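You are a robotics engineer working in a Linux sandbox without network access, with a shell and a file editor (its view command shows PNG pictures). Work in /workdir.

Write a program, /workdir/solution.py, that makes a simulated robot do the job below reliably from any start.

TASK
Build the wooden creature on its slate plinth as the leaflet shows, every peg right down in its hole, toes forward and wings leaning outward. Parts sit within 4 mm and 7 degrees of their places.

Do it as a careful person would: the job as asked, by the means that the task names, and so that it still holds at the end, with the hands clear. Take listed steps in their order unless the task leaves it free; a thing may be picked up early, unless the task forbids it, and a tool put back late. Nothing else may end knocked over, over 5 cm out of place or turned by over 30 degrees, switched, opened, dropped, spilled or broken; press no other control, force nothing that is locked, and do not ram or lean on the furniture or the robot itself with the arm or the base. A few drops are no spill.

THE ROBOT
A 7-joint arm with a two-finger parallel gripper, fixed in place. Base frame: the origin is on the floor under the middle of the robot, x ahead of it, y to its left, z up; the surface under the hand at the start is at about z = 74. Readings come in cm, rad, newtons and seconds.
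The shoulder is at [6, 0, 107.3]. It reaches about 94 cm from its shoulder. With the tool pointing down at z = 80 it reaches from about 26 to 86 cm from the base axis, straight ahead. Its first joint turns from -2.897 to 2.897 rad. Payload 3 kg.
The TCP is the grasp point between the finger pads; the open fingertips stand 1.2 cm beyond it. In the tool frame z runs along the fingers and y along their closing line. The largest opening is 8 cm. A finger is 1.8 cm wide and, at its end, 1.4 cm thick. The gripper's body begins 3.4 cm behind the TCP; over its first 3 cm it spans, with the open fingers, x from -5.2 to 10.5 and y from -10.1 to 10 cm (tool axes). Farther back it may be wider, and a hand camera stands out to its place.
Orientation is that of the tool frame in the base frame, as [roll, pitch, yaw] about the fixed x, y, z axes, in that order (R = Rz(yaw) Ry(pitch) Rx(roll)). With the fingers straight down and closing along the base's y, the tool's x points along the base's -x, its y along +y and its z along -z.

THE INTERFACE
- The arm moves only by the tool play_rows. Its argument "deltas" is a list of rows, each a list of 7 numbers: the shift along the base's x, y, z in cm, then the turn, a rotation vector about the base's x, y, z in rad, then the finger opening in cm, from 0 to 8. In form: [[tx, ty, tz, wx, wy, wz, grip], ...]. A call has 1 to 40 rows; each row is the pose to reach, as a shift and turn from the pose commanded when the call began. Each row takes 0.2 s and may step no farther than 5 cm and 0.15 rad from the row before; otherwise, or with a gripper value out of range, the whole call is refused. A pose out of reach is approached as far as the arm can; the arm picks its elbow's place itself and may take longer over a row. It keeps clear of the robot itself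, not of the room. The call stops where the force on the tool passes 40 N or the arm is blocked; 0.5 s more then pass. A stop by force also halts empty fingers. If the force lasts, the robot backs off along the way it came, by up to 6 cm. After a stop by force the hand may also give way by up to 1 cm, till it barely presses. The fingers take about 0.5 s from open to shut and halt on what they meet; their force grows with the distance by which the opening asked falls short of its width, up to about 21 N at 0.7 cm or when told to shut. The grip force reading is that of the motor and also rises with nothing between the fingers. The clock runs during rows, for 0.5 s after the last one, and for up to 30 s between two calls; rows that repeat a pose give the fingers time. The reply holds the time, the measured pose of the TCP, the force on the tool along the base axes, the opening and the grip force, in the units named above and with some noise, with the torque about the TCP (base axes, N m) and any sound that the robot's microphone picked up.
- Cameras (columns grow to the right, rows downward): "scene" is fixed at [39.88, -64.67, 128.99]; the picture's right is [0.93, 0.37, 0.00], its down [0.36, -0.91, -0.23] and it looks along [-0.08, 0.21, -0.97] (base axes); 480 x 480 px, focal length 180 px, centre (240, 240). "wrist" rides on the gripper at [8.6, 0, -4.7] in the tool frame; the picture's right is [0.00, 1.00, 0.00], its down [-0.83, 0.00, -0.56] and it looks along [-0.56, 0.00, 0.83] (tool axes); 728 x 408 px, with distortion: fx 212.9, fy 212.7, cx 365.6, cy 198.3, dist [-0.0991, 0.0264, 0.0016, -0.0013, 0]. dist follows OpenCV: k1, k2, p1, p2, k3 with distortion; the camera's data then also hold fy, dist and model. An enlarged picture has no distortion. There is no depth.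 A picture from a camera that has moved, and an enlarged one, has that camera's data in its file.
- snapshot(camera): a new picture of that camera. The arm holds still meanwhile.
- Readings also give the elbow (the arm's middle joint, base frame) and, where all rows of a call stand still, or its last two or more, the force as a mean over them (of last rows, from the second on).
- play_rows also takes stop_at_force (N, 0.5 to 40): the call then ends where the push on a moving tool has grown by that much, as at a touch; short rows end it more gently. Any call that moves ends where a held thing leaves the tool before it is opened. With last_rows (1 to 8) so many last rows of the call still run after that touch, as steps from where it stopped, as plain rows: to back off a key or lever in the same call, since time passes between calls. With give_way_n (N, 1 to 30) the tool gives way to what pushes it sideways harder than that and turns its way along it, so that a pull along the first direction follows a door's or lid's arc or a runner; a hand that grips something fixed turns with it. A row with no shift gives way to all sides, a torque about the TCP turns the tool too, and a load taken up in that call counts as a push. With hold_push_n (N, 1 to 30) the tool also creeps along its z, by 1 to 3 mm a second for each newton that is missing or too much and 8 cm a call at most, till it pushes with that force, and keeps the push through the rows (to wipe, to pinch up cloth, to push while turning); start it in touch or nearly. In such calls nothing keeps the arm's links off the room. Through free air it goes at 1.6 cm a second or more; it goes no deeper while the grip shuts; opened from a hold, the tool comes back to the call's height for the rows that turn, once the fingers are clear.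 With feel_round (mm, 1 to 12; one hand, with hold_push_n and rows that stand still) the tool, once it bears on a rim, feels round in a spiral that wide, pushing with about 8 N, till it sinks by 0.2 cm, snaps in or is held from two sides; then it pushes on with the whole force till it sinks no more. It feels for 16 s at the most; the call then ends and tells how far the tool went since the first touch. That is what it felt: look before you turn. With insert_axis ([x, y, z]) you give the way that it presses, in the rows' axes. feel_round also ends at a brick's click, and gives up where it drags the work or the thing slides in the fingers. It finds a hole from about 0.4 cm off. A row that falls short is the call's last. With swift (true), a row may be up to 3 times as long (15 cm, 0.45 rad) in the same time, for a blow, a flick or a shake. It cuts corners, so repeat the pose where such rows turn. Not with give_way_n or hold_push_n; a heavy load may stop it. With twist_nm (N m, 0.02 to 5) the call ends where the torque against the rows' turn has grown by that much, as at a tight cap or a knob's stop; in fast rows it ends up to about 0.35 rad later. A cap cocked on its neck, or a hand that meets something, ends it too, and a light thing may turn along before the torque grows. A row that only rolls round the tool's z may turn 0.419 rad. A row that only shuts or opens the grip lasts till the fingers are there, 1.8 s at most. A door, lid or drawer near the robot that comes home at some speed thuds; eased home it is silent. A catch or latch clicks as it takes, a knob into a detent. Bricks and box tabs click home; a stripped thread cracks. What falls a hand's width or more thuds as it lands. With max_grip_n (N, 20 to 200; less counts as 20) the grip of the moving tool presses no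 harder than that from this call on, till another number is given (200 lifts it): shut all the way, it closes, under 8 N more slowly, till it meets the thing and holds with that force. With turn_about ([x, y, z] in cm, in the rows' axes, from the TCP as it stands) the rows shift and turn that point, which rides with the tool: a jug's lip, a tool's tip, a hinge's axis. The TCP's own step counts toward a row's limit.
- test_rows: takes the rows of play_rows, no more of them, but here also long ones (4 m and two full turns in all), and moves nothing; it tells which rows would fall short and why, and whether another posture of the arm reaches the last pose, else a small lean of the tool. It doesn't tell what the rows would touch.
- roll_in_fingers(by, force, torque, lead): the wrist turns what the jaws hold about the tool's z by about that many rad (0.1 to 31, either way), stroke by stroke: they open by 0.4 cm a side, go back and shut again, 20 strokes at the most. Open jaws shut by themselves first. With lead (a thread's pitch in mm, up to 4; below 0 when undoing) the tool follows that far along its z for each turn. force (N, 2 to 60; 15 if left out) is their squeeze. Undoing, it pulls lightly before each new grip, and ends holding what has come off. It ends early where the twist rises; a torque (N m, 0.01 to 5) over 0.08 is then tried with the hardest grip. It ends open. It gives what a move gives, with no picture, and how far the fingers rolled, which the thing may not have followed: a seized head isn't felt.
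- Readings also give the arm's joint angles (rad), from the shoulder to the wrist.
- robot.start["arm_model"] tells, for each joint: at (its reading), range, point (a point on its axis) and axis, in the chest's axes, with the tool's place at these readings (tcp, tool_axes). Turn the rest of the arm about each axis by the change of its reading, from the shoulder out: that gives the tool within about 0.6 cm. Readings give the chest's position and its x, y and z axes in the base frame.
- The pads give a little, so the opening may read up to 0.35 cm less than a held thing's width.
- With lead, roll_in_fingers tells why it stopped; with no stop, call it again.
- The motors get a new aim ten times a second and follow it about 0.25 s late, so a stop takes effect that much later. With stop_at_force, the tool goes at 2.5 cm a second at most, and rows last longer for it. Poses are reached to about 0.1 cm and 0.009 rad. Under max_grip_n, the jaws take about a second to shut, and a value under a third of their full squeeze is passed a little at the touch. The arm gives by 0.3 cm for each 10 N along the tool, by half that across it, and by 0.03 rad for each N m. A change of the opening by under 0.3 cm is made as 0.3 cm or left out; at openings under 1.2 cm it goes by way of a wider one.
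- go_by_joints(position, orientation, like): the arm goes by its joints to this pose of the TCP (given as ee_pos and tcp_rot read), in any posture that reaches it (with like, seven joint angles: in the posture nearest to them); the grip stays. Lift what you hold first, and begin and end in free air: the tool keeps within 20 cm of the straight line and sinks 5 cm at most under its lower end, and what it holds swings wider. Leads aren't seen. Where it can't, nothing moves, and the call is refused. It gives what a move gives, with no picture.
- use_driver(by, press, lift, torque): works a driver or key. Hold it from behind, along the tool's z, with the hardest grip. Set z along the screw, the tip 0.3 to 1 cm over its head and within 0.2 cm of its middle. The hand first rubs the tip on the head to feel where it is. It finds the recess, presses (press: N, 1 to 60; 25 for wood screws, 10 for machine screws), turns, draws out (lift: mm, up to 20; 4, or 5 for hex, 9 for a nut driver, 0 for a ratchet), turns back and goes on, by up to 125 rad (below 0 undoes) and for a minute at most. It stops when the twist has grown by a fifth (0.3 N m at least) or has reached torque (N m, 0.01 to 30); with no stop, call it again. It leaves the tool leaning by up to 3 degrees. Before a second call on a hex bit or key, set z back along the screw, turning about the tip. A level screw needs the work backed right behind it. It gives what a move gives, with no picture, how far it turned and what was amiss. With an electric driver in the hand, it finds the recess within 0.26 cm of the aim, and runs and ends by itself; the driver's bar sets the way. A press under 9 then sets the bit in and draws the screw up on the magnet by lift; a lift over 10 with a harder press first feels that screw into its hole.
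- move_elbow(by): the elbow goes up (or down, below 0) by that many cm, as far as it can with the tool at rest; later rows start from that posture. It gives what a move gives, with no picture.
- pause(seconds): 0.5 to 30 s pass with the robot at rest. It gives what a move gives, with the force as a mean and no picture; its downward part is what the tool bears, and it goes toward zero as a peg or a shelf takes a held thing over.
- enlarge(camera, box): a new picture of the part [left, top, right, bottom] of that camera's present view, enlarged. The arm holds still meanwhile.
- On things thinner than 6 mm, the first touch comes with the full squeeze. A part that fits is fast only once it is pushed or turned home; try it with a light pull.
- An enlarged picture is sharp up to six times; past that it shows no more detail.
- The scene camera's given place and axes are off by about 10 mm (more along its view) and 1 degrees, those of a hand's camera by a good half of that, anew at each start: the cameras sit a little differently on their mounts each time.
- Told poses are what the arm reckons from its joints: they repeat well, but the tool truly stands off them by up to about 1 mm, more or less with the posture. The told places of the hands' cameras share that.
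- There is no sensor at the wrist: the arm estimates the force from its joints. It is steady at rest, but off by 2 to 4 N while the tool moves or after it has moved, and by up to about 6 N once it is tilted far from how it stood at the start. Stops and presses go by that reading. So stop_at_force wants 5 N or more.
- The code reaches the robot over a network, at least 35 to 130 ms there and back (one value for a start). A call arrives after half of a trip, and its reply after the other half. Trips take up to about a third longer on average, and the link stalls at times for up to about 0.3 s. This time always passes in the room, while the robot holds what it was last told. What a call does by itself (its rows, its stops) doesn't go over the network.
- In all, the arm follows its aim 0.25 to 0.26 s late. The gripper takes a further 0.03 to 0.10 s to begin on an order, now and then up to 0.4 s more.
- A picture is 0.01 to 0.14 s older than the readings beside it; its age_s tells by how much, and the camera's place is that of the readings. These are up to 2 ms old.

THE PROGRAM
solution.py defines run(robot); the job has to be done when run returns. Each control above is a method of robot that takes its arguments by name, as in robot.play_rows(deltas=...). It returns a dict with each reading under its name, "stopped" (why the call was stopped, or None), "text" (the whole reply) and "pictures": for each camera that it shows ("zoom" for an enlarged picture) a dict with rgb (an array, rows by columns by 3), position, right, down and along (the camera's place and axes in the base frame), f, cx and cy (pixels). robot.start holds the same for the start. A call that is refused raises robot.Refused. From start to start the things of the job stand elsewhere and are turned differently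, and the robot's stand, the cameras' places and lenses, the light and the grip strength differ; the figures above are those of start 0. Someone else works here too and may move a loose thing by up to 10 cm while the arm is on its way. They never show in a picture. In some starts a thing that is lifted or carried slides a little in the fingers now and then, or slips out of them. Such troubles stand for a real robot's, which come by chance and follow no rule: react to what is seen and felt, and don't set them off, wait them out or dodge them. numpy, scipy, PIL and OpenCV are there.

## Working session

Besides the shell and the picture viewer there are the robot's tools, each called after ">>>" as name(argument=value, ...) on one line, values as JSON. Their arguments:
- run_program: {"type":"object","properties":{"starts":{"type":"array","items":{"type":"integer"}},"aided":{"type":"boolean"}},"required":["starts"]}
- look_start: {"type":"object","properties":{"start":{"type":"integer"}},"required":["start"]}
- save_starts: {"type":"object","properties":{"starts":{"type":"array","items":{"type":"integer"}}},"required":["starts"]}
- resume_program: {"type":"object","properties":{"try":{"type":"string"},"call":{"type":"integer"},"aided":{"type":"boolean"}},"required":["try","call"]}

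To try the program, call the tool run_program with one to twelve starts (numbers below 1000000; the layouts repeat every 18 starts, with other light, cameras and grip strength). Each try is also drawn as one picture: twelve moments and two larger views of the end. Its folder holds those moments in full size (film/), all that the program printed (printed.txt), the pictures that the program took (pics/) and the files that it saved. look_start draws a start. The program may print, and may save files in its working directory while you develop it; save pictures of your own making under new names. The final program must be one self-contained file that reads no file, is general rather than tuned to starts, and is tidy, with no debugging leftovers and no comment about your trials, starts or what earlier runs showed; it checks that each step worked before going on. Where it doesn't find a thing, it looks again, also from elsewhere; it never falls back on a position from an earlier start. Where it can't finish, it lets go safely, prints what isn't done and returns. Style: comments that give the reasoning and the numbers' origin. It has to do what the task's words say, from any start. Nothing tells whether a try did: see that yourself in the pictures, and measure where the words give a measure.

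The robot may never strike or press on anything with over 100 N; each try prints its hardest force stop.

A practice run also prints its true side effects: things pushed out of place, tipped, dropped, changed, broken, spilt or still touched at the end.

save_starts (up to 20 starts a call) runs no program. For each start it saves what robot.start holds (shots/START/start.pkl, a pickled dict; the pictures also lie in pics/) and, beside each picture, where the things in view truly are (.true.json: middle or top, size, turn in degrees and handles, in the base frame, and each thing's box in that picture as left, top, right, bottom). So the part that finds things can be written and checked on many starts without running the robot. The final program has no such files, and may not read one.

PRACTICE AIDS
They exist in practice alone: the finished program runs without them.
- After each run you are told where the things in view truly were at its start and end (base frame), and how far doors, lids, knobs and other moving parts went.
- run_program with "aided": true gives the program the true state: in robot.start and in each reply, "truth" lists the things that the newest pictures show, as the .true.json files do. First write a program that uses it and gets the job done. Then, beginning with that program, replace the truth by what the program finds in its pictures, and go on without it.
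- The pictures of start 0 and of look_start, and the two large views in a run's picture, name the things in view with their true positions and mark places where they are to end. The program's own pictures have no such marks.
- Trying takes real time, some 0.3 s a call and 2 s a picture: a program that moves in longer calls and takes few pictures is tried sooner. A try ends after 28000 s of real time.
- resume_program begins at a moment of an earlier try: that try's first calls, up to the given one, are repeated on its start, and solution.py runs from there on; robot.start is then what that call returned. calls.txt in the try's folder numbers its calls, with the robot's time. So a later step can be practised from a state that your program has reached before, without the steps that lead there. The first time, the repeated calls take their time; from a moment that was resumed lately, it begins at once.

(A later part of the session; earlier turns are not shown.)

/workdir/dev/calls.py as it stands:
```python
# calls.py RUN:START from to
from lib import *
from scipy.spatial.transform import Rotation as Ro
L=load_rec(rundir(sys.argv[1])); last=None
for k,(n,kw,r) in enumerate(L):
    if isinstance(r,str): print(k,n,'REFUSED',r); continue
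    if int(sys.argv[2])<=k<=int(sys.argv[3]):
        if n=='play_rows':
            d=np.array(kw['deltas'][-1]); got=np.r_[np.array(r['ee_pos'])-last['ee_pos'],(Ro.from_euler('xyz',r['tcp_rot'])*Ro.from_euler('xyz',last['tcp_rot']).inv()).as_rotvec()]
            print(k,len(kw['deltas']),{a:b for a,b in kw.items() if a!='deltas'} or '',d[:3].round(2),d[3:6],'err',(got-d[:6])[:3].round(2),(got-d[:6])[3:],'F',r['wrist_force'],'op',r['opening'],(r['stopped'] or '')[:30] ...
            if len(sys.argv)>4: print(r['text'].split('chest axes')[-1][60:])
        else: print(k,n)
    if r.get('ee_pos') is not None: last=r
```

>>> run_program(starts=[19,28,32,34,35,42])

```text
start 19: the program ran to its end; ended at 1539 s after 1128 calls; force stops 0; side effects: none; picture: runs/032_start19/film.png
truly, at the start (base frame, cm): slim front leg middle [70.0, 7.7, 75.3], turned 116.0 degrees; slim front leg middle [82.7, 42.1, 75.0], turned -170.0 degrees; big hind leg middle [65.8, 18.2, 78.0], turned 94.0 degrees; big hind leg middle [79.8, -5.1, 78.0], turned -34.0 degrees; creature body middle [56.0, -8.6, 77.1], turned -90.0 degrees; creature neck middle [68.6, 37.1, 75.8], turned 179.0 degrees; plumed tail middle [75.0, -3.8, 79.7], turned -90.0 degrees; red crest middle [65.0, -20.1, 77.1], turned -90.0 degrees; left wing middle [70.1, -16.0, 74.9], turned 0.0 degrees; right wing middle [71.7, 50.9, 75.0], turned -135.0 degrees; yellow ruff middle [56.0, 37.5, 75.9], turned -90.0 degrees; creature head middle [55.5, 50.8, 76.1], turned -138.0 degrees; cream horn middle [45.2, 26.7, 74.7], turned 67.0 degrees; cream horn middle [79.4, 48.4, 75.3], turned 46.0 degrees; folded red t-shirt middle [60.0, -41.5, 77.1], turned -89.0 degrees; folded red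 t-shirt middle [61.0, -41.1, 75.0], turned -91.0 degrees
truly, at the end (base frame, cm): slim front leg middle [60.0, 16.1, 79.4], turned -91.0 degrees; slim front leg middle [57.0, 16.1, 79.4], turned -90.0 degrees; big hind leg middle [57.0, 8.6, 79.4], turned -90.0 degrees; creature body middle [58.5, 12.0, 84.3], turned -90.0 degrees; creature neck middle [58.4, 16.9, 88.5], turned -89.0 degrees; plumed tail middle [58.5, 4.3, 90.0], turned -90.0 degrees; red crest middle [58.5, 11.2, 87.5], turned -90.0 degrees; left wing middle [55.7, 11.2, 89.8], turned -90.0 degrees; right wing middle [71.2, 51.6, 74.7], turned -123.0 degrees; yellow ruff middle [56.0, 37.5, 75.9], turned -90.0 degrees; creature head middle [55.5, 50.9, 76.1], turned -138.0 degrees; cream horn middle [45.2, 26.7, 74.7], turned 67.0 degrees; cream horn middle [79.4, 48.4, 75.3], turned 46.0 degrees
Setback: the front leg slipped out of the fingers
Setback: the front leg is not where it was
Setback: the fingers did not close on the front leg as they should
Setback: the hind leg is not where it was
Setback: the arm was stopped on its way up (stopped in row 5: the held thing left the tool; the commanded pose is now the measured one)
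Setback: the arm was stopped on its way (stopped in row 12: the held thing left the tool; the commanded pose is now the measured one)
Setback: the left wing is not where it was
Setback: the left wing is not where it was
Setback: there is no way to take the right wing to its seat
Not built in: right wing, ruff, head, horn, horn.
wall 1792 cpu 291 MB 435

start 28: the program ran to its end; ended at 1227 s after 967 calls; force stops 0; side effects: none; picture: runs/032_start28/film.png
truly, at the start (base frame, cm): slim front leg middle [73.8, -9.1, 75.3], turned 34.0 degrees; slim front leg middle [71.4, 13.5, 75.3], turned 78.0 degrees; big hind leg middle [67.8, -12.9, 78.0], turned -145.0 degrees; big hind leg middle [69.5, -21.6, 78.0], turned 83.0 degrees; creature body middle [56.0, -28.5, 77.1], turned -90.0 degrees; creature neck middle [64.4, 29.3, 78.1], turned -90.0 degrees; plumed tail middle [75.0, -23.8, 79.7], turned -90.0 degrees; red crest middle [65.0, -40.1, 77.1], turned -90.0 degrees; orange crest middle [56.0, -40.5, 76.6], turned -90.0 degrees; left wing middle [77.1, -33.2, 76.1], turned 97.0 degrees; right wing middle [79.5, 20.9, 74.9], turned -6.0 degrees; yellow ruff middle [56.0, 17.5, 75.9], turned -90.0 degrees; creature head middle [50.1, 6.8, 76.1], turned -69.0 degrees; cream horn middle [59.6, 25.0, 75.3], turned -69.0 degrees; cream horn middle [66.1, 10.7, 75.3], turned -87.0 degrees; slate plinth middle [58.5, -8.0, 75.9], turned -90.0 degrees
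truly, at the end (base frame, cm): creature body middle [58.5, -8.0, 84.3], turned -90.0 degrees; creature neck middle [58.5, -3.0, 88.5], turned -90.0 degrees; plumed tail middle [58.6, -15.7, 90.0], turned -90.0 degrees; red crest middle [58.5, -8.8, 87.5], turned -89.0 degrees; orange crest middle [58.5, -10.9, 87.0], turned -90.0 degrees; left wing middle [55.7, -8.7, 89.8], turned -90.0 degrees; right wing middle [61.4, -8.7, 89.8], turned -90.0 degrees; yellow ruff middle [58.5, -2.0, 90.4], turned -90.0 degrees; creature head middle [58.5, -0.5, 92.4], turned -90.0 degrees; cream horn middle [57.5, -2.2, 95.3], turned 8.0 degrees; cream horn middle [59.6, -2.2, 95.3], turned -136.0 degrees; slate plinth middle [58.5, -8.0, 75.9], turned -90.0 degrees; model parts board middle [66.0, -8.0, 75.2], turned -90.0 degrees; creature leaflet middle [93.2, -1.7, 87.3], turned -90.0 degrees
The creature is built.
wall 1512 cpu 182 MB 367

start 32: the program ran to its end; ended at 1394 s after 1064 calls; force stops 0; side effects: none; picture: runs/032_start32/film.png
truly, at the start (base frame, cm): slim front leg middle [79.8, -2.8, 75.3], turned -100.0 degrees; slim front leg middle [66.8, 24.1, 75.3], turned -100.0 degrees; big hind leg middle [74.1, 6.1, 78.0], turned -166.0 degrees; big hind leg middle [72.9, -0.5, 78.0], turned -54.0 degrees; creature body middle [56.0, -13.6, 77.1], turned -90.0 degrees; creature neck middle [61.7, 27.7, 75.8], turned 89.0 degrees; plumed tail middle [75.0, -8.8, 79.7], turned -90.0 degrees; red crest middle [65.0, -25.1, 77.1], turned -90.0 degrees; left wing middle [66.7, -10.1, 75.8], turned 28.0 degrees; right wing middle [80.4, 28.3, 75.3], turned 173.0 degrees; yellow ruff middle [56.0, 32.5, 75.9], turned -90.0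 degrees; creature head middle [54.1, 22.0, 76.3], turned -114.0 degrees; cream horn middle [51.9, 45.8, 75.0], turned -5.0 degrees; cream horn middle [79.7, 36.0, 75.3], turned 2.0 degrees; folded red t-shirt middle [60.0, -46.5, 77.1], turned -89.0 degrees; folded red t-shirt middle [61.0, -46.1, 75.0], turned -91.0 degrees
truly, at the end (base frame, cm): slim front leg middle [60.0, 11.1, 79.4], turned -90.0 degrees; slim front leg middle [57.0, 11.1, 79.4], turned -90.0 degrees; big hind leg middle [57.0, 3.6, 79.4], turned -90.0 degrees; creature body middle [58.5, 7.0, 84.3], turned -90.0 degrees; creature neck middle [58.5, 12.0, 88.5], turned -90.0 degrees; plumed tail middle [58.6, -0.7, 90.0], turned -90.0 degrees; red crest middle [58.5, 6.3, 87.5], turned -90.0 degrees; orange crest middle [58.6, 4.2, 87.0], turned -90.0 degrees; left wing middle [55.7, 6.3, 89.8], turned -90.0 degrees; right wing middle [61.4, 6.4, 89.8], turned -90.0 degrees; yellow ruff middle [58.6, 13.0, 90.4], turned -90.0 degrees; creature head middle [58.5, 14.5, 92.4], turned -90.0 degrees; cream horn middle [57.5, 12.8, 95.3], turned 77.0 degrees; cream horn middle [59.6, 12.8, 95.3], turned -137.0 degrees; slate plinth middle [58.5, 7.0, 75.9], turned -90.0 degrees; model parts board middle [66.0, 7.0, 75.2], turned -90.0 degrees
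Setback: the arm was stopped on its way (stopped in row 14: the held thing left the tool; the commanded pose is now the measured one)
The creature is built.
wall 1653 cpu 213 MB 353

start 34: the program ran to its end; ended at 1581 s after 1171 calls; force stops 0; side effects: model body on the floor; picture: runs/032_start34/film.png
truly, at the start (base frame, cm): slim front leg middle [44.9, -58.6, 75.3], turned 120.0 degrees; slim front leg middle [69.0, -45.1, 75.3], turned -110.0 degrees; big hind leg middle [54.0, -49.4, 78.0], turned -125.0 degrees; big hind leg middle [41.8, -50.5, 78.0], turned 45.0 degrees; creature body middle [22.9, -56.3, 77.1], turned -135.0 degrees; creature neck middle [77.7, -35.0, 75.8], turned 21.0 degrees; plumed tail middle [39.7, -66.4, 79.7], turned -135.0 degrees; red crest middle [21.1, -70.8, 77.1], turned -135.0 degrees; left wing middle [28.6, -73.0, 76.0], turned -139.0 degrees; right wing middle [76.0, -23.2, 75.6], turned -29.0 degrees; yellow ruff middle [55.5, -23.7, 75.9], turned -135.0 degrees; creature head middle [37.3, -13.5, 75.7], turned 22.0 degrees; cream horn middle [64.5, -16.4, 75.3], turned 161.0 degrees; cream horn middle [77.6, -29.7, 75.3], turned 37.0 degrees; slate plinth middle [39.2, -43.5, 75.9], turned -135.0 degrees; model parts board middle [44.5, -48.8, 75.2], turned -135.0 degrees
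truly, at the end (base frame, cm): slim front leg middle [41.7, -41.7, 79.4], turned -138.0 degrees; slim front leg middle [39.7, -39.5, 79.4], turned -138.0 degrees; big hind leg middle [36.1, -46.8, 79.4], turned -138.0 degrees; big hind leg middle [34.1, -44.5, 79.4], turned -138.0 degrees; creature neck middle [77.3, -37.3, 75.6], turned 17.0 degrees; plumed tail middle [39.3, -66.7, 79.7], turned -134.0 degrees; red crest middle [13.1, -49.3, 76.5], turned -163.0 degrees; orange crest middle [14.1, -65.3, 76.6], turned -134.0 degrees; left wing middle [31.3, -72.6, 74.9], turned -112.0 degrees; right wing middle [75.9, -23.5, 75.6], turned -27.0 degrees; yellow ruff middle [54.8, -24.0, 75.9], turned -137.0 degrees; creature head middle [37.3, -13.5, 75.7], turned 22.0 degrees; cream horn middle [64.1, -17.0, 75.3], turned 162.0 degrees; cream horn middle [74.8, -32.5, 75.3], turned -137.0 degrees; slate plinth middle [37.6, -43.3, 75.9], turned -138.0 degrees; model parts board middle [44.0, -49.0, 75.2], turned -134.0 degrees
Setback: the arm was stopped on its way (stopped in row 9: the held thing left the tool; the commanded pose is now the measured one)
Setback: the arm was stopped on its way up (stopped in row 14: the held thing left the tool; the commanded pose is now the measured one)
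Setback: the body is not where it was
Setback: the front leg is not where it was
Setback: the front leg is not where it was
Setback: the front leg is not where it was
Setback: the front leg is not where it was
Setback: the front leg is not where it was
Setback: the front leg is not where it was
Setback: the front leg is not where it was
Not built in: front leg, front leg, hind leg, body, red crest, orange crest, tail, neck, left wing, right wing, ruff, head, horn, horn.
wall 1742 cpu 446 MB 343

start 35: the program ran to its end; ended at 1639 s after 1160 calls; force stops 0; side effects: none; picture: runs/032_start35/film.png
truly, at the start (base frame, cm): slim front leg middle [75.1, 0.4, 75.3], turned 85.0 degrees; slim front leg middle [70.3, 36.1, 75.3], turned -86.0 degrees; big hind leg middle [69.3, -3.0, 78.0], turned 49.0 degrees; big hind leg middle [71.5, 10.2, 78.0], turned -10.0 degrees; creature body middle [56.0, -13.6, 77.1], turned -90.0 degrees; creature neck middle [70.4, 40.9, 75.8], turned -69.0 degrees; plumed tail middle [75.0, -8.8, 79.7], turned -90.0 degrees; red crest middle [65.0, -25.1, 77.1], turned -90.0 degrees; orange crest middle [56.0, -25.6, 76.6], turned -90.0 degrees; left wing middle [72.6, -15.5, 74.9], turned -34.0 degrees; right wing middle [81.5, 44.8, 75.2], turned -61.0 degrees; yellow ruff middle [56.0, 32.5, 75.9], turned -90.0 degrees; creature head middle [38.8, 32.5, 75.7], turned -122.0 degrees; cream horn middle [49.3, 21.2, 74.7], turned -78.0 degrees
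truly, at the end (base frame, cm): slim front leg middle [56.9, 11.1, 79.4], turned -90.0 degrees; big hind leg middle [56.9, 3.6, 79.4], turned -89.0 degrees; creature body middle [58.4, 7.0, 84.3], turned -90.0 degrees; plumed tail middle [58.4, -0.7, 90.0], turned -90.0 degrees; red crest middle [58.4, 6.2, 87.5], turned -90.0 degrees; orange crest middle [58.4, 4.1, 87.0], turned -90.0 degrees; left wing middle [55.6, 6.3, 89.8], turned -90.0 degrees; right wing middle [61.2, 6.3, 89.8], turned -90.0 degrees; yellow ruff middle [58.4, 12.9, 90.4], turned -92.0 degrees; creature head middle [58.5, 14.4, 92.4], turned -92.0 degrees; cream horn middle [59.4, 12.6, 95.3], turned 170.0 degrees; cream horn middle [57.3, 12.7, 95.3], turned 21.0 degrees; slate plinth middle [58.5, 7.0, 75.9], turned -90.0 degrees; model parts board middle [66.0, 7.0, 75.2], turned -90.0 degrees; creature leaflet middle [93.5, 12.0, 87.3], turned -90.0 degrees
Setback: the arm did not get there (no way on)
Setback: the arm did not get there (no way on)
Setback: the arm did not get there (no way on)
Setback: the arm did not get there (no way on)
Setback: the arm did not get there (no way on)
Setback: the arm can't change its posture
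The creature is built.
wall 1889 cpu 232 MB 358

start 42: the program ran to its end; ended at 1347 s after 993 calls; force stops 0; side effects: none; picture: runs/032_start42/film.png
truly, at the start (base frame, cm): slim front leg middle [78.4, -1.2, 75.3], turned 56.0 degrees; slim front leg middle [65.3, 18.7, 75.3], turned 91.0 degrees; big hind leg middle [68.0, -14.2, 78.0], turned -177.0 degrees; big hind leg middle [72.5, -27.0, 78.0], turned -38.0 degrees; creature body middle [56.0, -18.5, 77.1], turned -90.0 degrees; creature neck middle [71.7, 22.9, 75.8], turned -146.0 degrees; plumed tail middle [75.0, -13.8, 79.7], turned -90.0 degrees; red crest middle [65.0, -30.1, 77.1], turned -90.0 degrees; left wing middle [82.1, -24.9, 74.6], turned -103.0 degrees; right wing middle [77.8, 39.3, 75.1], turned -172.0 degrees; yellow ruff middle [56.0, 27.5, 75.9], turned -90.0 degrees; creature head middle [58.2, 18.9, 76.3], turned 34.0 degrees; cream horn middle [55.7, 41.6, 74.7], turned -176.0 degrees; cream horn middle [69.1, 35.3, 75.3], turned -114.0 degrees; folded red t-shirt middle [60.0, -51.4, 77.1], turned -89.0 degrees; folded red t-shirt middle [61.0, -51.0, 75.0], turned -91.0 degrees
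truly, at the end (base frame, cm): slim front leg middle [60.0, 6.1, 79.4], turned -90.0 degrees; slim front leg middle [57.0, 6.1, 79.4], turned -90.0 degrees; big hind leg middle [57.0, -1.4, 79.4], turned -90.0 degrees; creature body middle [58.5, 2.0, 84.3], turned -90.0 degrees; creature neck middle [58.5, 7.0, 88.5], turned -89.0 degrees; plumed tail middle [58.6, -5.7, 90.0], turned -90.0 degrees; red crest middle [58.5, 1.3, 87.5], turned -90.0 degrees; orange crest middle [58.5, -0.8, 87.0], turned -90.0 degrees; left wing middle [55.7, 1.3, 89.8], turned -90.0 degrees; right wing middle [61.3, 1.3, 89.8], turned -90.0 degrees; yellow ruff middle [58.5, 8.0, 90.4], turned -90.0 degrees; creature head middle [58.5, 9.5, 92.4], turned -90.0 degrees; cream horn middle [57.4, 7.8, 95.3], turned 135.0 degrees; cream horn middle [59.5, 7.8, 95.3], turned -135.0 degrees; slate plinth middle [58.5, 2.0, 75.9], turned -90.0 degrees; model parts board middle [66.0, 2.0, 75.2], turned -90.0 degrees
Setback: the arm was stopped on its way (stopped in row 29: the held thing left the tool; the commanded pose is now the measured one)
Setback: the arm was stopped on its way (stopped in row 15: the held thing left the tool; the commanded pose is now the measured one)
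Setback: the arm was stopped on its way up (stopped in row 9: the held thing left the tool; the commanded pose is now the measured one)
The creature is built.
wall 1575 cpu 184 MB 344
```

```bash
cd /workdir; cat dev/lg.sh; grep -v "elbow\|at grasp\|opened\|moved by\|over hole\|before grasp" runs/032_start34/log.txt | cut -c1-190 | sed -n 1,140p
```

```text
#!/bin/bash
# short log of a run: lg.sh RUN [START]
for d in /workdir/runs/$(printf %03d $1)_start${2:-*}; do echo "== $d"; python - $d/log.txt <<'P'
import sys,re,ast
seat=[]
for l in open(sys.argv[1]):
    l=l.rstrip(); m=re.search(r'SEAT (.*?) (\d) ([\d.]+) (\(.*\))',l)
    if m:
        s,w=ast.literal_eval(m[4])
        if float(m[3])<.65 or max(map(abs,s))>.15 or max(map(abs,w[:2]))>.05 or m[2]!='3': print(l[:140])
        else: seat.append(m[1])
    elif re.search(r'TROUBLE|slid\?|felt|!!|REFUSED|forgets|Error|File|lacking \[.+\]',l): print(l[:170])
    elif re.search(r'inspect .* \d \[',l):
        v=[float(x) for x in re.findall(r', ([\d.]+)\)',l)]
        if not v or v[0]<.65 or len(v)>1 and v[0]-v[1]<.1 or ' 3 [' not in l: print(l[:140])
    elif re.search(r'(before grasp|bearer|in hand) 0\.[0-5]',l): print(l[:140])
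print('ok:',len(seat),'moves',sum('MOVE' in l for l in open(sys.argv[1])),'joints',sum('by joints' in l for l in open(sys.argv[1])))
P
done
[59] searched, lacking []
[69] inspect front leg 3 [('front leg', 0.94)]
[69] MOVE front leg 7.6 p0 w2.4 g1.0 t30/60 c0.4/0.8 holder
[80]   shut 2.27 2.37 [-0.2 -1.1  0.9]
[82]   in hand 0.85 ([-0.03, -0.01, 0.02], [0.005, 0.022, -0.005]) 2.27
[82]   slid? 0.81 ([-0.07, -0.01, 0.01], [0.007, 0.023, -0.002]) 
[88]   in hand 0.94 ([-0.0, 0.01, 0.03], [0.003, -0.002, -0.001]) 2.27
[88]   bearer: hidden
[94]   down ([-0.03, -0.06, 0.07], [-0.005, -0.003, 0.001]) [-1.1 -1.2  1.2] 
[95]   in hand 0.98 ([-0.01, 0.0, -0.04], [0.001, 0.001, -0.001]) 2.27
[95]   seen ([-0.03, -0.1, 0.09], [-0.004, -0.003, 0.002])
[106] inspect front leg 3 [('front leg', 0.93)]
[106] MOVE front leg 2.9 p1 w1.4 g0.3 t0/0 c0.1/0.1 plinth
[119]   shut 1.38 1.4 [-0.7 -1.3 -0.8]
[121]   in hand 0.96 ([-0.01, -0.01, 0.03], [0.003, 0.002, -0.002]) 1.38
[124]   in hand 0.95 ([0.0, 0.01, -0.03], [-0.002, 0.005, 0.001]) 1.38
[124]   bearer 1.0 ([-0.01, 0.01, -0.03], [0.001, -0.0, -0.0])
[129]   down ([-0.01, -0.03, 0.01], [-0.003, 0.004, -0.003]) [-0.4 -0.2  2. ] 
[130]   in hand 0.93 ([-0.0, 0.01, -0.03], [0.0, -0.01, -0.0]) 1.38
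[130]   seen ([0.04, -0.03, 0.04], [-0.003, -0.006, -0.002])
[141] SEAT front leg 3 0.96 ([0.01, -0.0, -0.01], [-0.0, -0.0, 0.007])
[156] inspect front leg 3 [('front leg', 0.96)]
[156] MOVE front leg 10.8 p-1 w2.4 g1.4 t46/45 c1.7/0.7 holder
[163]   shut 2.25 2.42 [-1.2 -1.3  0.1]
[165]   in hand 0.98 ([-0.01, -0.01, 0.01], [-0.001, 0.002, 0.008]) 2.25
[168]   in hand 0.99 ([-0.02, -0.0, -0.0], [-0.007, -0.003, -0.007]) 2.25
[168]   bearer 1.0 ([-0.02, -0.01, 0.03], [0.001, 0.0, 0.0])
[174]   down ([-0.02, 0.01, 0.04], [-0.002, 0.002, 0.001]) [-3.2 -1.7  3.8] 
[175]   in hand 0.98 ([0.01, -0.02, 0.02], [0.005, -0.001, 0.007]) 2.25
[175]   seen ([-0.0, 0.02, 0.02], [-0.002, 0.004, -0.007])
[187] inspect front leg 3 [('front leg', 0.96)]
[187] MOVE front leg 3.0 p0 w2.4 g0.4 t2/2 c0.1/0.1 plinth
[198]   shut 2.28 2.37 [-2.  -1.2  1. ]
[200]   in hand 0.99 ([-0.03, -0.03, -0.05], [0.011, 0.009, -0.003]) 2.28
[202] TROUBLE the arm was stopped on its way (stopped in row 9: the held thing left the tool; the commanded pose is now the measured one)
[219] review front leg 0.89 ([-0.01, 0.01, 0.01], [0.0, 0.001, -0.011])
[225]   forgets front leg [ 54.6 -35.1  76.8]
[225] searched, lacking []
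[234] inspect front leg 3 [('front leg', 0.94)]
[234] MOVE front leg 5.7 p3 w1.0 g1.6 t17/68 c0.3/1.4 plinth
[242]   shut 0.9 1.0 [-1.4 -1.4  0.4]
[244]   in hand 0.83 ([0.01, 0.01, 0.01], [-0.002, 0.001, -0.011]) 0.9
[244]   slid? 1.0 ([-0.01, 0.01, -0.02], [0.002, 0.026, -0.011]) TAKEN
[247]   in hand 0.98 ([-0.01, 0.01, -0.02], [-0.001, -0.002, -0.006]) 0.9
[247]   bearer 0.99 ([0.01, 0.01, -0.03], [-0.001, -0.001, -0.001])
[253]   down ([-0.03, 0.0, 0.0], [-0.003, 0.004, 0.003]) [-2.3  1.5  0.6] 
[254]   in hand 1.0 ([-0.03, -0.01, -0.01], [0.001, 0.014, 0.004]) 0.9
[254]   seen ([-0.09, -0.03, -0.01], [-0.007, 0.018, 0.002])
[265] SEAT front leg 3 0.96 ([-0.01, -0.01, 0.01], [0.001, 0.002, -0.004])
[274] inspect hind leg 3 [('hind leg', 0.93)]
[274] MOVE hind leg 2.9 p2 w1.4 g0.3 t0/0 c0.1/0.1 plinth
[283]   shut 1.35 1.4 [ 0.8 -1.7  0.6]
[285]   in hand 0.92 ([-0.04, -0.02, 0.0], [-0.0, 0.003, 0.002]) 1.35
[286]     by way out
[287]     !! heard: thud
[287] TROUBLE the arm was stopped on its way up (stopped in row 14: the held thing left the tool; the commanded pose is now the measured one)
[307] review front leg 0.91 ([0.0, 0.01, 0.02], [0.002, 0.001, -0.003])
[307] review front leg 0.84 ([-0.05, -0.01, -0.01], [0.0, 0.012, 0.001])
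[314]   forgets hind leg [ 41.5 -50.5  76.8]
[314] searched, lacking []
[324] inspect hind leg 3 [('hind leg', 0.93)]
[324] MOVE hind leg 3.5 p4 w1.0 g0.8 t0/0 c0.1/0.1 plinth
[335]   shut 0.89 1.0 [-0.4 -1.7  0.1]
[337]   in hand 0.98 ([-0.01, -0.01, 0.02], [0.012, -0.003, -0.001]) 0.89
[344]   in hand 1.0 ([-0.03, 0.01, -0.01], [-0.0, 0.001, 0.002]) 0.89
[344]   bearer 1.0 ([0.01, -0.03, -0.0], [0.0, -0.001, 0.0])
[350]   down ([0.01, -0.01, 0.98], [0.001, -0.003, 0.001]) [-0.6 -0.9  1.7] stopped in row 11: the force o
[351]   felt ([-0.08, 0.1, 0.03], [-0.008, 0.009, -0.01]) [ 0.1 -4.   8.8] 
[352]   in hand 0.96 ([0.05, -0.0, 0.03], [0.012, -0.015, -0.0]) 0.88
[352]   seen ([-0.04, 0.03, 0.01], [-0.019, -0.006, -0.01])
[365] SEAT hind leg 3 0.94 ([0.01, 0.0, -0.01], [-0.002, -0.005, -0.002])
[375] inspect hind leg 3 [('hind leg', 0.9)]
[375] MOVE hind leg 3.7 p0 w4.1 g0.7 t15/15 c0.2/0.3 plinth
[388]   shut 3.96 4.06 [-0.1 -1.1  0.6]
[390]   in hand 0.99 ([0.04, -0.01, -0.04], [0.002, 0.008, 0.001]) 3.96
[393]   in hand 0.96 ([0.02, -0.0, -0.02], [0.004, -0.001, 0.003]) 3.96
[393]   bearer 0.99 ([-0.02, -0.0, -0.02], [0.0, 0.0, 0.0])
[399]   down ([0.0, 0.0, 0.05], [-0.001, 0.004, -0.001]) [-0.7 -1.6  1. ] 
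[400]   in hand 0.96 ([-0.01, 0.0, -0.01], [0.001, -0.007, 0.002]) 3.96
[400]   seen ([-0.0, -0.04, 0.06], [-0.008, 0.004, -0.005])
[412] SEAT hind leg 3 0.94 ([0.02, 0.02, 0.01], [-0.001, -0.004, 0.004])
[423] inspect body 3 [('body', 0.88)]
[423] MOVE body 2.9 p0 w5.6 g0.3 t1/0 c0.1/0.1 plinth
[430]   shut 5.6 5.6 [-0.8  1.9  2.2]
[432]   in hand 0.95 ([-0.04, 0.02, -0.01], [-0.006, 0.007, 0.004]) 5.6
[438]   in hand 0.94 ([0.03, -0.02, 0.02], [-0.002, 0.001, -0.003]) 5.6
[438]   bearer: hidden
[441]   down ([0.0, -0.01, 0.03], [-0.001, 0.001, 0.002]) [ 0.  -1.4  0.1] 
[442]   in hand 0.95 ([-0.01, -0.03, 0.01], [-0.001, -0.001, 0.002]) 5.6
[442]   seen ([0.02, -0.04, 0.02], [0.0, -0.001, 0.0])
[453] SEAT body 3 0.94 ([0.01, 0.01, -0.01], [0.003, -0.002, 0.001])
[465] inspect red crest 3 [('red crest', 0.89)]
[465] MOVE red crest 3.1 p0 w0.7 g0.3 t1/0 c0.1/0.1 body
[472]   shut 0.62 0.68 [ 9.8 -1.3  1.8]
[474]   in hand 0.35 ([0.02, 0.03, 0.01], [-0.001, 0.002, 0.003]) 0.62
[474]   slid? 0.77 ([0.31, -0.02, 0.55], [0.001, 0.015, -0.003]) TAKEN
[477]   in hand 0.72 ([0.02, -0.01, -0.03], [-0.002, 0.006, -0.002]) 0.62
[477]   slid? 0.88 ([0.24, 0.0, -0.16], [-0.008, -0.02, -0.0]) TAKEN
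[477]   bearer 0.13 ([-0.01, 0.02, -0.01], [-0.0, 0.0, -0.003])
[477]   nudged? 0.21 ([0.07, 0.56, -0.0], [0.0, -0.0, 0.063])
[477] TROUBLE the body is not where it was
[492] PLINTH 0.39 ([-0.56, -0.39, 0.0], [0.0, -0.0, -0.049])
[504] review body 0.09 ([-0.01, -0.01, 0.03], [0.013, -0.002, 0.013])
[513] SEAT body 3 0.1 ([0.08, -0.04, 0.05], [0.018, -0.019, 0.006])
[513] review hind leg 0.87 ([-0.07, 0.03, -0.01], [0.001, 0.0, -0.003])
[513] review hind leg 0.21 ([-0.05, -0.07, 0.05], [0.002, 0.005, 0.004])
[522] SEAT hind leg 3 0.27 ([-0.08, 0.09, 0.2], [-0.044, -0.013, -0.034])
[522] review front leg 0.24 ([-0.01, -0.08, -0.03], [-0.008, -0.002, 0.003])
[531] SEAT front leg 3 0.19 ([0.1, 0.06, -0.07], [-0.035, -0.018, -0.005])
[531] review front leg 0.2 ([-0.0, -0.05, 0.0], [-0.002, 0.0, -0.001])
[540] SEAT front leg 3 0.21 ([0.02, 0.0, 0.02], [0.003, -0.002, 0.005])
[546]   forgets front leg [ 41.  -39.4  79.4]
[546]   forgets orange crest [ 14.4 -64.8  76.6]
[546]   forgets front leg [ 43.2 -41.6  79.5]
[546]   forgets hind leg [ 35.5 -44.8  79.7]
[567]   forgets tail [ 39.6 -66.4  79.7]
[567]   forgets neck [ 77.7 -35.1  75.9]
[567]   forgets left wing [ 28.6 -73.   76.1]
[567]   forgets ruff [ 55.5 -23.7  75.9]
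[567]   forgets horn [ 64.5 -16.4  75.3]
[567]   forgets horn [ 77.7 -29.7  75.3]
[614]   forgets front leg [ 39.9 -38.7  78.5]
[614] searched, lacking ['front leg', 'hind leg']
[636] searched, lacking []
[636] make way? neck 8.3 8.3
[636] make way? left wing 13.3 13.3
[636] make way? horn 10.5 10.5
[636] make way? hind leg inf inf
[649] inspect front leg 3 [('front leg', 0.16)]
[649] TROUBLE the front leg is not where it was
[656]   forgets body [ 39.2 -43.6  84.4]
[656]   forgets neck [ 77.2 -37.4  75.8]
[656]   forgets front leg [ 40.5 -37.5  80.6]
[656]   forgets hind leg [ 35.7 -45.2  78.4]
[727] searched, lacking ['body']
[727] make way? neck 8.3 8.3
[727] make way? hind leg 10.9 10.9
[732]     !! heard: thud, thud
[736] inspect front leg 3 [('front leg', 0.25)]
[736] TROUBLE the front leg is not where it was
```

View /workdir/runs/032_start34/film.png

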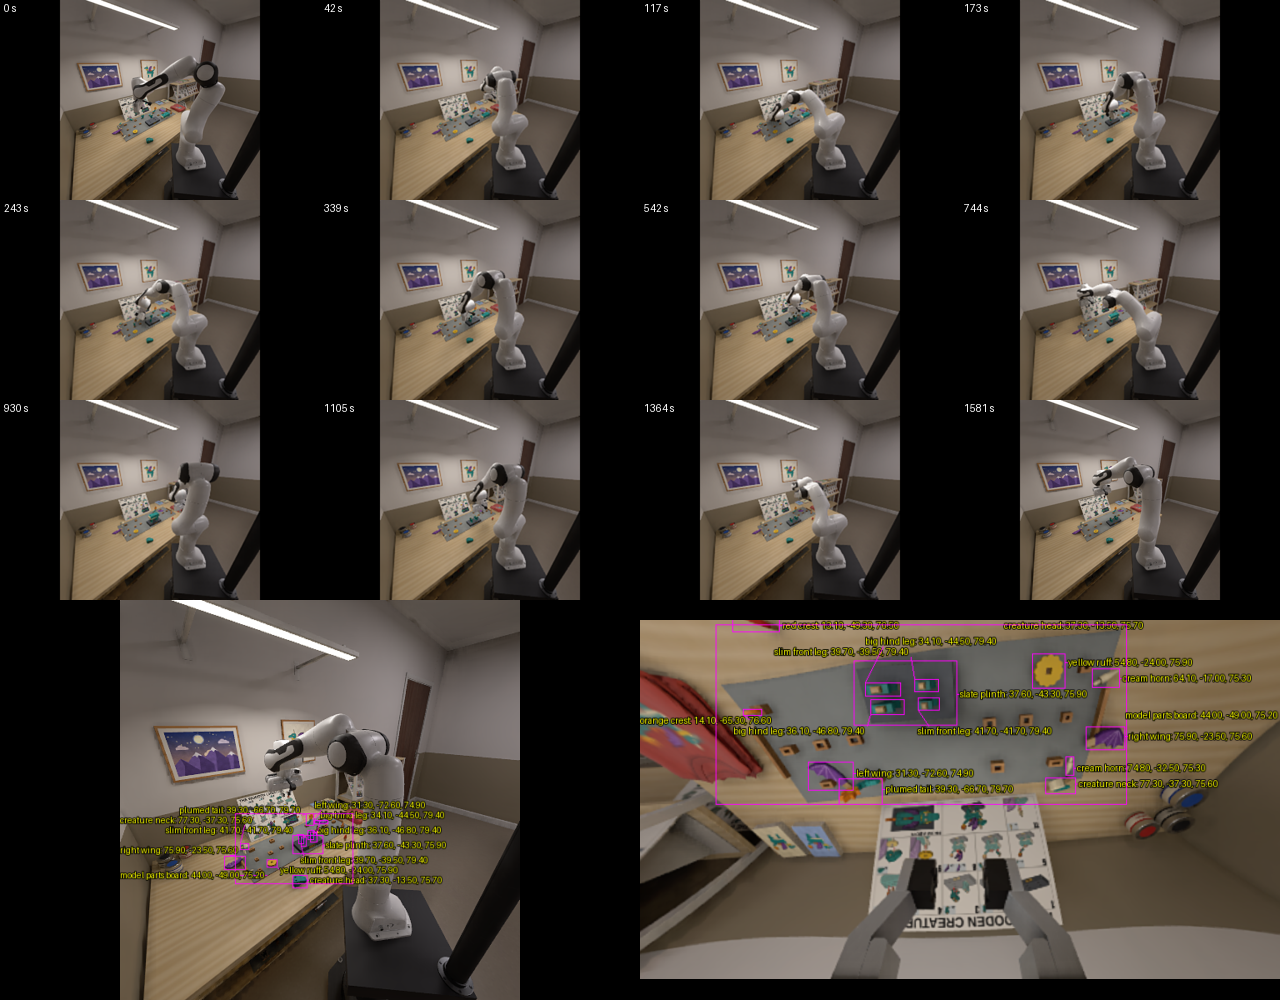

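```bash
cd /workdir/dev; python calls.py 32:34 469 492; sed -n 260,384p src/30_vision.py; sed -n 1,95p src/30_vision.py
```

```text
469 2 {'stop_at_force': 7} [ 0.02 -0.03 -0.98] [0.006 0.001 0.007] err [-0.03 -0.06 -0.02] [0.004 0.001 0.002] F [-0.1, -0.2, 0.2] op 2.25 
470 7 {'stop_at_force': 7} [ 0.05  0.05 -1.98] [-0.004 -0.001 -0.002] err [-0.    0.03  0.01] [0.004 0.001 0.002] F [-2.5, -1.9, 0.4] op 2.25 
471 2  [0. 0. 0.] [0. 0. 0.] err [ 0.61 -0.01  0.24] [-0.009 -0.009  0.005] F [9.8, -1.3, 1.8] op 0.62 
472 9 {'stop_at_force': 12} [-0.03  0.    2.6 ] [0. 0. 0.] err [-0.59  0.05 -0.24] [ 0.003  0.009 -0.005] F [-0.3, -2.5, 0.0] op 0.62 
473 enlarge
474 test_rows
475 24  [17.81 26.94 10.88] [ 0.017  0.    -0.014] err [ 0.   -0.01 -0.08] [ 0.001 -0.001  0.003] F [-0.2, -1.0, 1.1] op 0.62 
476 enlarge
477 9 {'stop_at_force': 20} [0.  0.  2.6] [0. 0. 0.] err [-0.03 -0.03  0.15] [0. 0. 0.] F [-2.0, -0.7, 0.3] op 0.62 
478 test_rows
479 17  [-25.11  -5.25 -13.42] [-0.012  0.014 -0.487] err [ 0.04 -0.01 -0.06] [-0.001  0.001 -0.001] F [-0.6, -1.0, 0.6] op 0.62 
480 15 {'stop_at_force': 5} [-0.04  0.01 -2.94] [ 0.001 -0.001  0.001] err [ 0.02  0.03 -0.02] [-0.001  0.002 -0.   ] F [-1.6, -1.3, -0.8] op 0.62 
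481 2  [0. 0. 0.] [0. 0. 0.] err [ 0.    0.01 -0.01] [0. 0. 0.] F [-1.5, -1.3, -0.8] op 2.32 
482 8 {'stop_at_force': 10} [0.01 0.   3.  ] [0. 0. 0.] err [-0.11  0.03  0.01] [ 0.002  0.001 -0.   ] F [-1.2, -2.2, -0.5] op 2.32 
483 test_rows
484 13  [18.62  8.15 26.71] [0. 0. 0.] err [ 0.04 -0.03 -0.  ] [-0.002  0.001 -0.002] F [-1.1, -0.9, 0.2] op 2.32 
485 enlarge
486 test_rows
487 7  [16.67 10.87 -2.54] [-0.028  0.348 -0.423] err [ 0.04  0.03 -0.01] [ 0.003 -0.004  0.003] F [-0.6, -2.4, -0.4] op 2.32 
488 move_elbow
489 test_rows
490 2  [-0.01 -0.03 -0.01] [-0.003  0.006 -0.002] err [ 0.02 -0.07  0.02] [-0.     0.002 -0.004] F [-1.3, -1.0, 0.1] op 2.32 
491 enlarge
492 test_rows

def best_match(features, templates, angles):
    """Slides turned templates over feature maps of the same scale; gives score, row, column and angle.

    Each template is a function of the template's own x and y in cells; its weights add up to zero.
    """
    best = (-np.inf, 0, 0, 0)
    for angle in angles:
        score = sum(cv2.filter2D(feature.astype(np.float32), -1, template(angle).astype(np.float32))
                    for feature, template in zip(features, templates))
        best = max(best, (score.max(), *np.unravel_index(score.argmax(), score.shape), angle))
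    return best


def contrast(inside, around, cell, half):
    """A template that takes the mean over some rectangles less the mean over the rest of others."""
    grid = np.stack(np.meshgrid(*[np.arange(-round(half / cell), round(half / cell) + 1) * cell] * 2, indexing="ij"), -1)

    def template(angle):
        x, y = np.moveaxis(grid @ turn(angle * EZ)[:2, :2], -1, 0)
        first, second = (np.any([(x > a) & (x < b) & (y > c) & (y < d) for a, b, c, d in boxes], 0)
                         for boxes in (inside, around))
        return first / first.sum() - (second & ~first) / (second & ~first).sum()
    return template


def from_above(view, T, cell, half):
    """The picture laid onto the level square around T; gives its tints and the cells' places."""
    steps = np.arange(-half, half + cell / 2, cell)
    places = carry(T, np.stack(np.broadcast_arrays(steps[:, None], steps, 0.0), -1))
    pixels, depth = view.project(places)
    seen = view.shows(pixels) & (depth > 1)
    return [np.where(seen, t, np.median(t[seen]) if seen.any() else 0) for t in tint(view.sample(pixels))], places


def find_board(view):
    """The mat is less warm in hue than the table around it and has teal things on it; the plinth is darker."""
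    (red, blue, light), places = from_above(view, pose((40, 0, MAT)), 1.0, 90)
    mat, plinth = (*BOARD_X, *BOARD_Y), (-8.5, 8.5, -4.8, 4.8)
    middling = ramp(blue - red - np.median(blue - red), 0.08, 0.25) * ramp(np.median(light) - light, -0.7, -0.4)
    dark = np.minimum(cv2.medianBlur(light.astype(np.float32), 5) - cv2.blur(light, (25, 25)), 0).clip(-0.3)
    score, i, j, angle = best_match((middling + 4 * ramp(-red, 0.25, 0.45), -dark),
                                    (contrast([mat], [(-43, 43, -25, 13)], 1.0, 50),
                                     contrast([plinth], [(-12, 12, -9, 7.5)], 1.0, 50)), np.radians(np.arange(0, 360, 3)))
    return pose(places[i, j], turn(angle * EZ)), score


def find_plinth(view, near, within):
    """Looks for the four dark holes, up to some cm from where they are expected."""
    (_, _, light), places = from_above(view, near, 0.15, within + 6)
    holes = [(x - l / 2, x + l / 2, y - 0.54, y + 0.54) for x, l in ((4, 1.08), (-3.4, 1.68)) for y in (-1.5, 1.5)]
    dark = np.minimum(cv2.morphologyEx(light, cv2.MORPH_BLACKHAT, np.ones((15, 15))), 0.5)
    score, i, j, angle = best_match([dark], [contrast(holes, [(-6, 6.5, -3.3, 3.3)], 0.15, 7.5)], np.arange(-7, 8) * 0.035)
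    return pose(places[i, j], near[:3, :3] @ turn(angle * EZ)), score


def calibrate(views, plinth, mount):
    """The camera's true mount and the plinth's pose that together explain all views of the plinth.

    With each view comes the plinth's pose as fitted to it alone, in the camera's frame.
    """
    matches = [match_edges(view, PLINTH, view.T @ T, 0.1)[1:] for view, T in views]

    def unpack(x):
        return pose(x[:3], turn(x[3:6])), pose(x[6:9], turn(x[9] * EZ))

    def misfit(x, scale):
        mount, plinth = unpack(x)
        errors = []
        for (view, _), (at, found, normal, weight) in zip(views, matches):
            pixels, depth = view.project(carry(plinth, at), view.told @ mount)
            errors.append(((found - pixels) * normal).sum(1) * depth / view.f * weight)
        errors = np.concatenate(errors) / scale
        errors = scale * np.sign(errors) * np.sqrt(np.log1p(errors ** 2))       # stray matches count little
        # Weak priors: the mount is off by about 6 mm and 0.6 degrees, and the plinth stands on the mat.
        return np.r_[errors, 0.1 * x[:3], 6 * x[3:6], 3 * (x[8] - MAT - PLINTH_HEIGHT)]

    x = np.r_[mount[:3, 3], turn_vector(mount[:3, :3]), plinth[:3, 3], heading(plinth)]
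    for scale in (1.0, 0.25, 0.06):
        x = least_squares(misfit, x, args=[scale]).x
    return unpack(x)


def silhouette_guesses(view, shape, spot, floor):
    """For each way the shape may lie near the spot, the poses whose outline matches the paint best, with scores."""
    centre, depth = view.project(spot)
    scale = 6 * depth / view.f                      # 6 pixels to the cm are enough for this
    half = int(6 * (1.5 * shape.radius + 2))
    crop = np.array([[scale, 0, half - scale * centre[0]], [0, scale, half - scale * centre[1]]])
    paint, peg = (cv2.warpAffine(cv2.blur(mask, (max(1, round(1 / scale)),) * 2), crop, (2 * half + 1,) * 2)
                  for mask in (view.paint(shape), view.mask("peg")))
    guesses = []
    for down in shape.rests:
        lying = turn_onto(down, -EZ)
        best = []
        for yaw in np.arange(24) * np.pi / 12:
            R = turn(yaw * EZ) @ lying
            T = pose(spot - R @ shape.middle, R)
            T[2, 3] += floor - carry(T, shape.corners)[:, 2].min()
            outlines = [(outline * scale, colour) for outline, colour in view.outlines(shape, T)]
            corners = np.vstack([outline for outline, _ in outlines])
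            corner, size = corners.min(0) - 4, np.ceil(np.ptp(corners, axis=0)).astype(int) + 9
            if size.max() > 2 * half:
                continue
            image = np.zeros(size[::-1], np.uint8)
            for outline, colour in outlines:
                cv2.fillConvexPoly(image, np.round(16 * (outline - corner)).astype(np.int32),
                                   {"peg": 1, "pale": 3}.get(colour, 2), shift=4)
            inside, pegs = image == 2, image == 1
            if inside.sum() < 20:
                continue
            ring = (cv2.dilate(image, np.ones((7, 7))) > 0) & ~inside
            score = cv2.matchTemplate(paint, np.float32(inside / inside.sum() - ring / ring.sum()), cv2.TM_CCORR)
            if pegs.sum() > 10:
                score += 0.15 * (cv2.matchTemplate(peg, np.float32(pegs / pegs.sum()), cv2.TM_CCORR) - 0.7)
            _, top, _, place = cv2.minMaxLoc(score)
            middle = carry(T, shape.middle)
            moved = view.project(middle)[0] + (np.array(place) - crop[:, 2] - corner) / scale
            best.append((top, shifted(T, view.on_level(moved, middle[2]) - middle)))
        peaks = [g for g, before, after in zip(best, best[-1:] + best, best[1:] + best[:1])
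                 if g[0] >= max(before[0], after[0])]
        guesses += sorted(peaks, key=lambda g: -g[0])[:3]
    return guesses




# ---------------------------------------------------------------------------- pictures

def ramp(x, low, high):
    return np.clip((x - low) / (high - low), 0, 1)


def tint(rgb):
    """Redness, blueness and lightness of colours that are scaled so that the grey mat reads 100."""
    r, g, b = np.moveaxis(np.log(np.maximum(rgb, 0) + 10), -1, 0)
    return r - g, b - g, (r + g + b) / 3 - np.log(110)


def likeness(colour, rgb):
    """From 0 to 1, how much pixels look like a paint. The ramps lie between the paints' measured tints."""
    red, blue, light = tint(rgb)
    if colour == "teal":
        return ramp(-red, 0.2, 0.45)
    if colour == "purple":
        return ramp(blue, 0.15, 0.35) * ramp(red, 0.03, 0.15)
    if colour == "yellow":
        return ramp(-blue, 0.6, 0.85) * ramp(-red, -0.42, -0.3)
    if colour == "orange":
        return ramp(red - blue, 0.95, 1.25) * ramp(red, 0.3, 0.42) * ramp(-blue - 0.7 * red, 0.0, 0.2)
    if colour == "red":
        return ramp(red, 0.65, 0.9)
    if colour in ("peg", "holder"):
        return ramp(red - blue, 0.15, 0.35) * ramp(-red, -0.9, -0.7) * ramp(-blue, 0.0, 0.1)
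    if colour == "cream":
        return ramp(red - blue, 0.05, 0.14) * ramp(-red, -0.3, -0.2) * ramp(-blue, 0.0, 0.06)
    if colour == "grey":
        return ramp(-np.hypot(red, blue), -0.22, -0.1)
    return np.ones_like(light)


class View:
    """A picture as an ideal pinhole camera would have taken it, and that camera's pose."""

    def __init__(self, picture, mount=np.eye(4), grey=(130, 130, 130), blockers=()):
        self.f, self.centre = picture["f"], np.array([picture["cx"], picture["cy"]]) - 0.5
        self.raw = picture["rgb"]
        if picture.get("dist") is not None:
            lens = np.array([[self.f, 0, self.centre[0]], [0, picture["fy"], self.centre[1]], [0, 0, 1]])
            ideal = lens.copy()
            ideal[1, 1] = self.f
            self.raw = cv2.undistort(self.raw, lens, np.asarray(picture["dist"], float), None, ideal)
        self.size = np.array(self.raw.shape[1::-1])
        axes = Rotation.from_matrix(np.c_[picture["right"], picture["down"], picture["along"]]).as_matrix()
        self.told = pose(picture["position"], axes)
        self.T = self.told @ mount
        self.blockers = list(blockers)      # the gripper, and what it holds
        self.balance(grey)

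    def balance(self, grey):
        self.rgb = cv2.GaussianBlur(self.raw.astype(np.float32), (0, 0), 0.7) * (100 / np.float32(grey))
        self.masks = {}

    def project(self, points, T=None):
        """Pixels and depths."""
        T = self.T if T is None else T
        local = (points - T[:3, 3]) @ T[:3, :3]
        depth = np.maximum(local[..., 2], 0.5)
        return self.centre + self.f * local[..., :2] / depth[..., None], depth

    def on_level(self, pixels, z):
        ray = np.insert((np.asarray(pixels) - self.centre) / self.f, 2, 1, axis=-1) @ self.T[:3, :3].T
        return self.T[:3, 3] + ray * ((z - self.T[2, 3]) / np.minimum(ray[..., 2:], -1e-3))

    def shows(self, pixels, border=2):
        return np.all((pixels > border) & (pixels < self.size - 1 - border), axis=-1)

    def sample(self, pixels, image=None):
        pixels = pixels.astype(np.float32)
        return cv2.remap(self.rgb if image is None else image, pixels[..., 0], pixels[..., 1],
                         cv2.INTER_LINEAR, borderMode=cv2.BORDER_REPLICATE)

    def mask(self, colour):
        if colour not in self.masks:
            like = likeness(colour, self.rgb)
            if colour == "cream":   # its hue is nearly the table's, but it holds more blue than what is around it
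                size = int(2.2 * self.f / (self.T[2, 3] - TABLE)) | 1
                blue = cv2.GaussianBlur(np.log(self.rgb[..., 2] + 10), (0, 0), 1)
                like *= ramp(cv2.morphologyEx(blue, cv2.MORPH_TOPHAT, np.ones((size, size))), 0.07, 0.17)
            self.masks[colour] = like.astype(np.float32)
        return self.masks[colour]

    def paint(self, shape):
        return self.mask(shape.colour) + (self.mask("orange") if shape is TAIL else 0)

    def outlines(self, shape, T):
        """The outlines of the shape's colours in the picture, the far ones first."""
        seen = sorted(((*self.project(carry(T, corners)), colour) for corners, colour in shape.patches),
                      key=lambda patch: -patch[1].mean())
        return [(cv2.convexHull(pixels.astype(np.float32))[:, 0], colour) for pixels, _, colour in seen]
```

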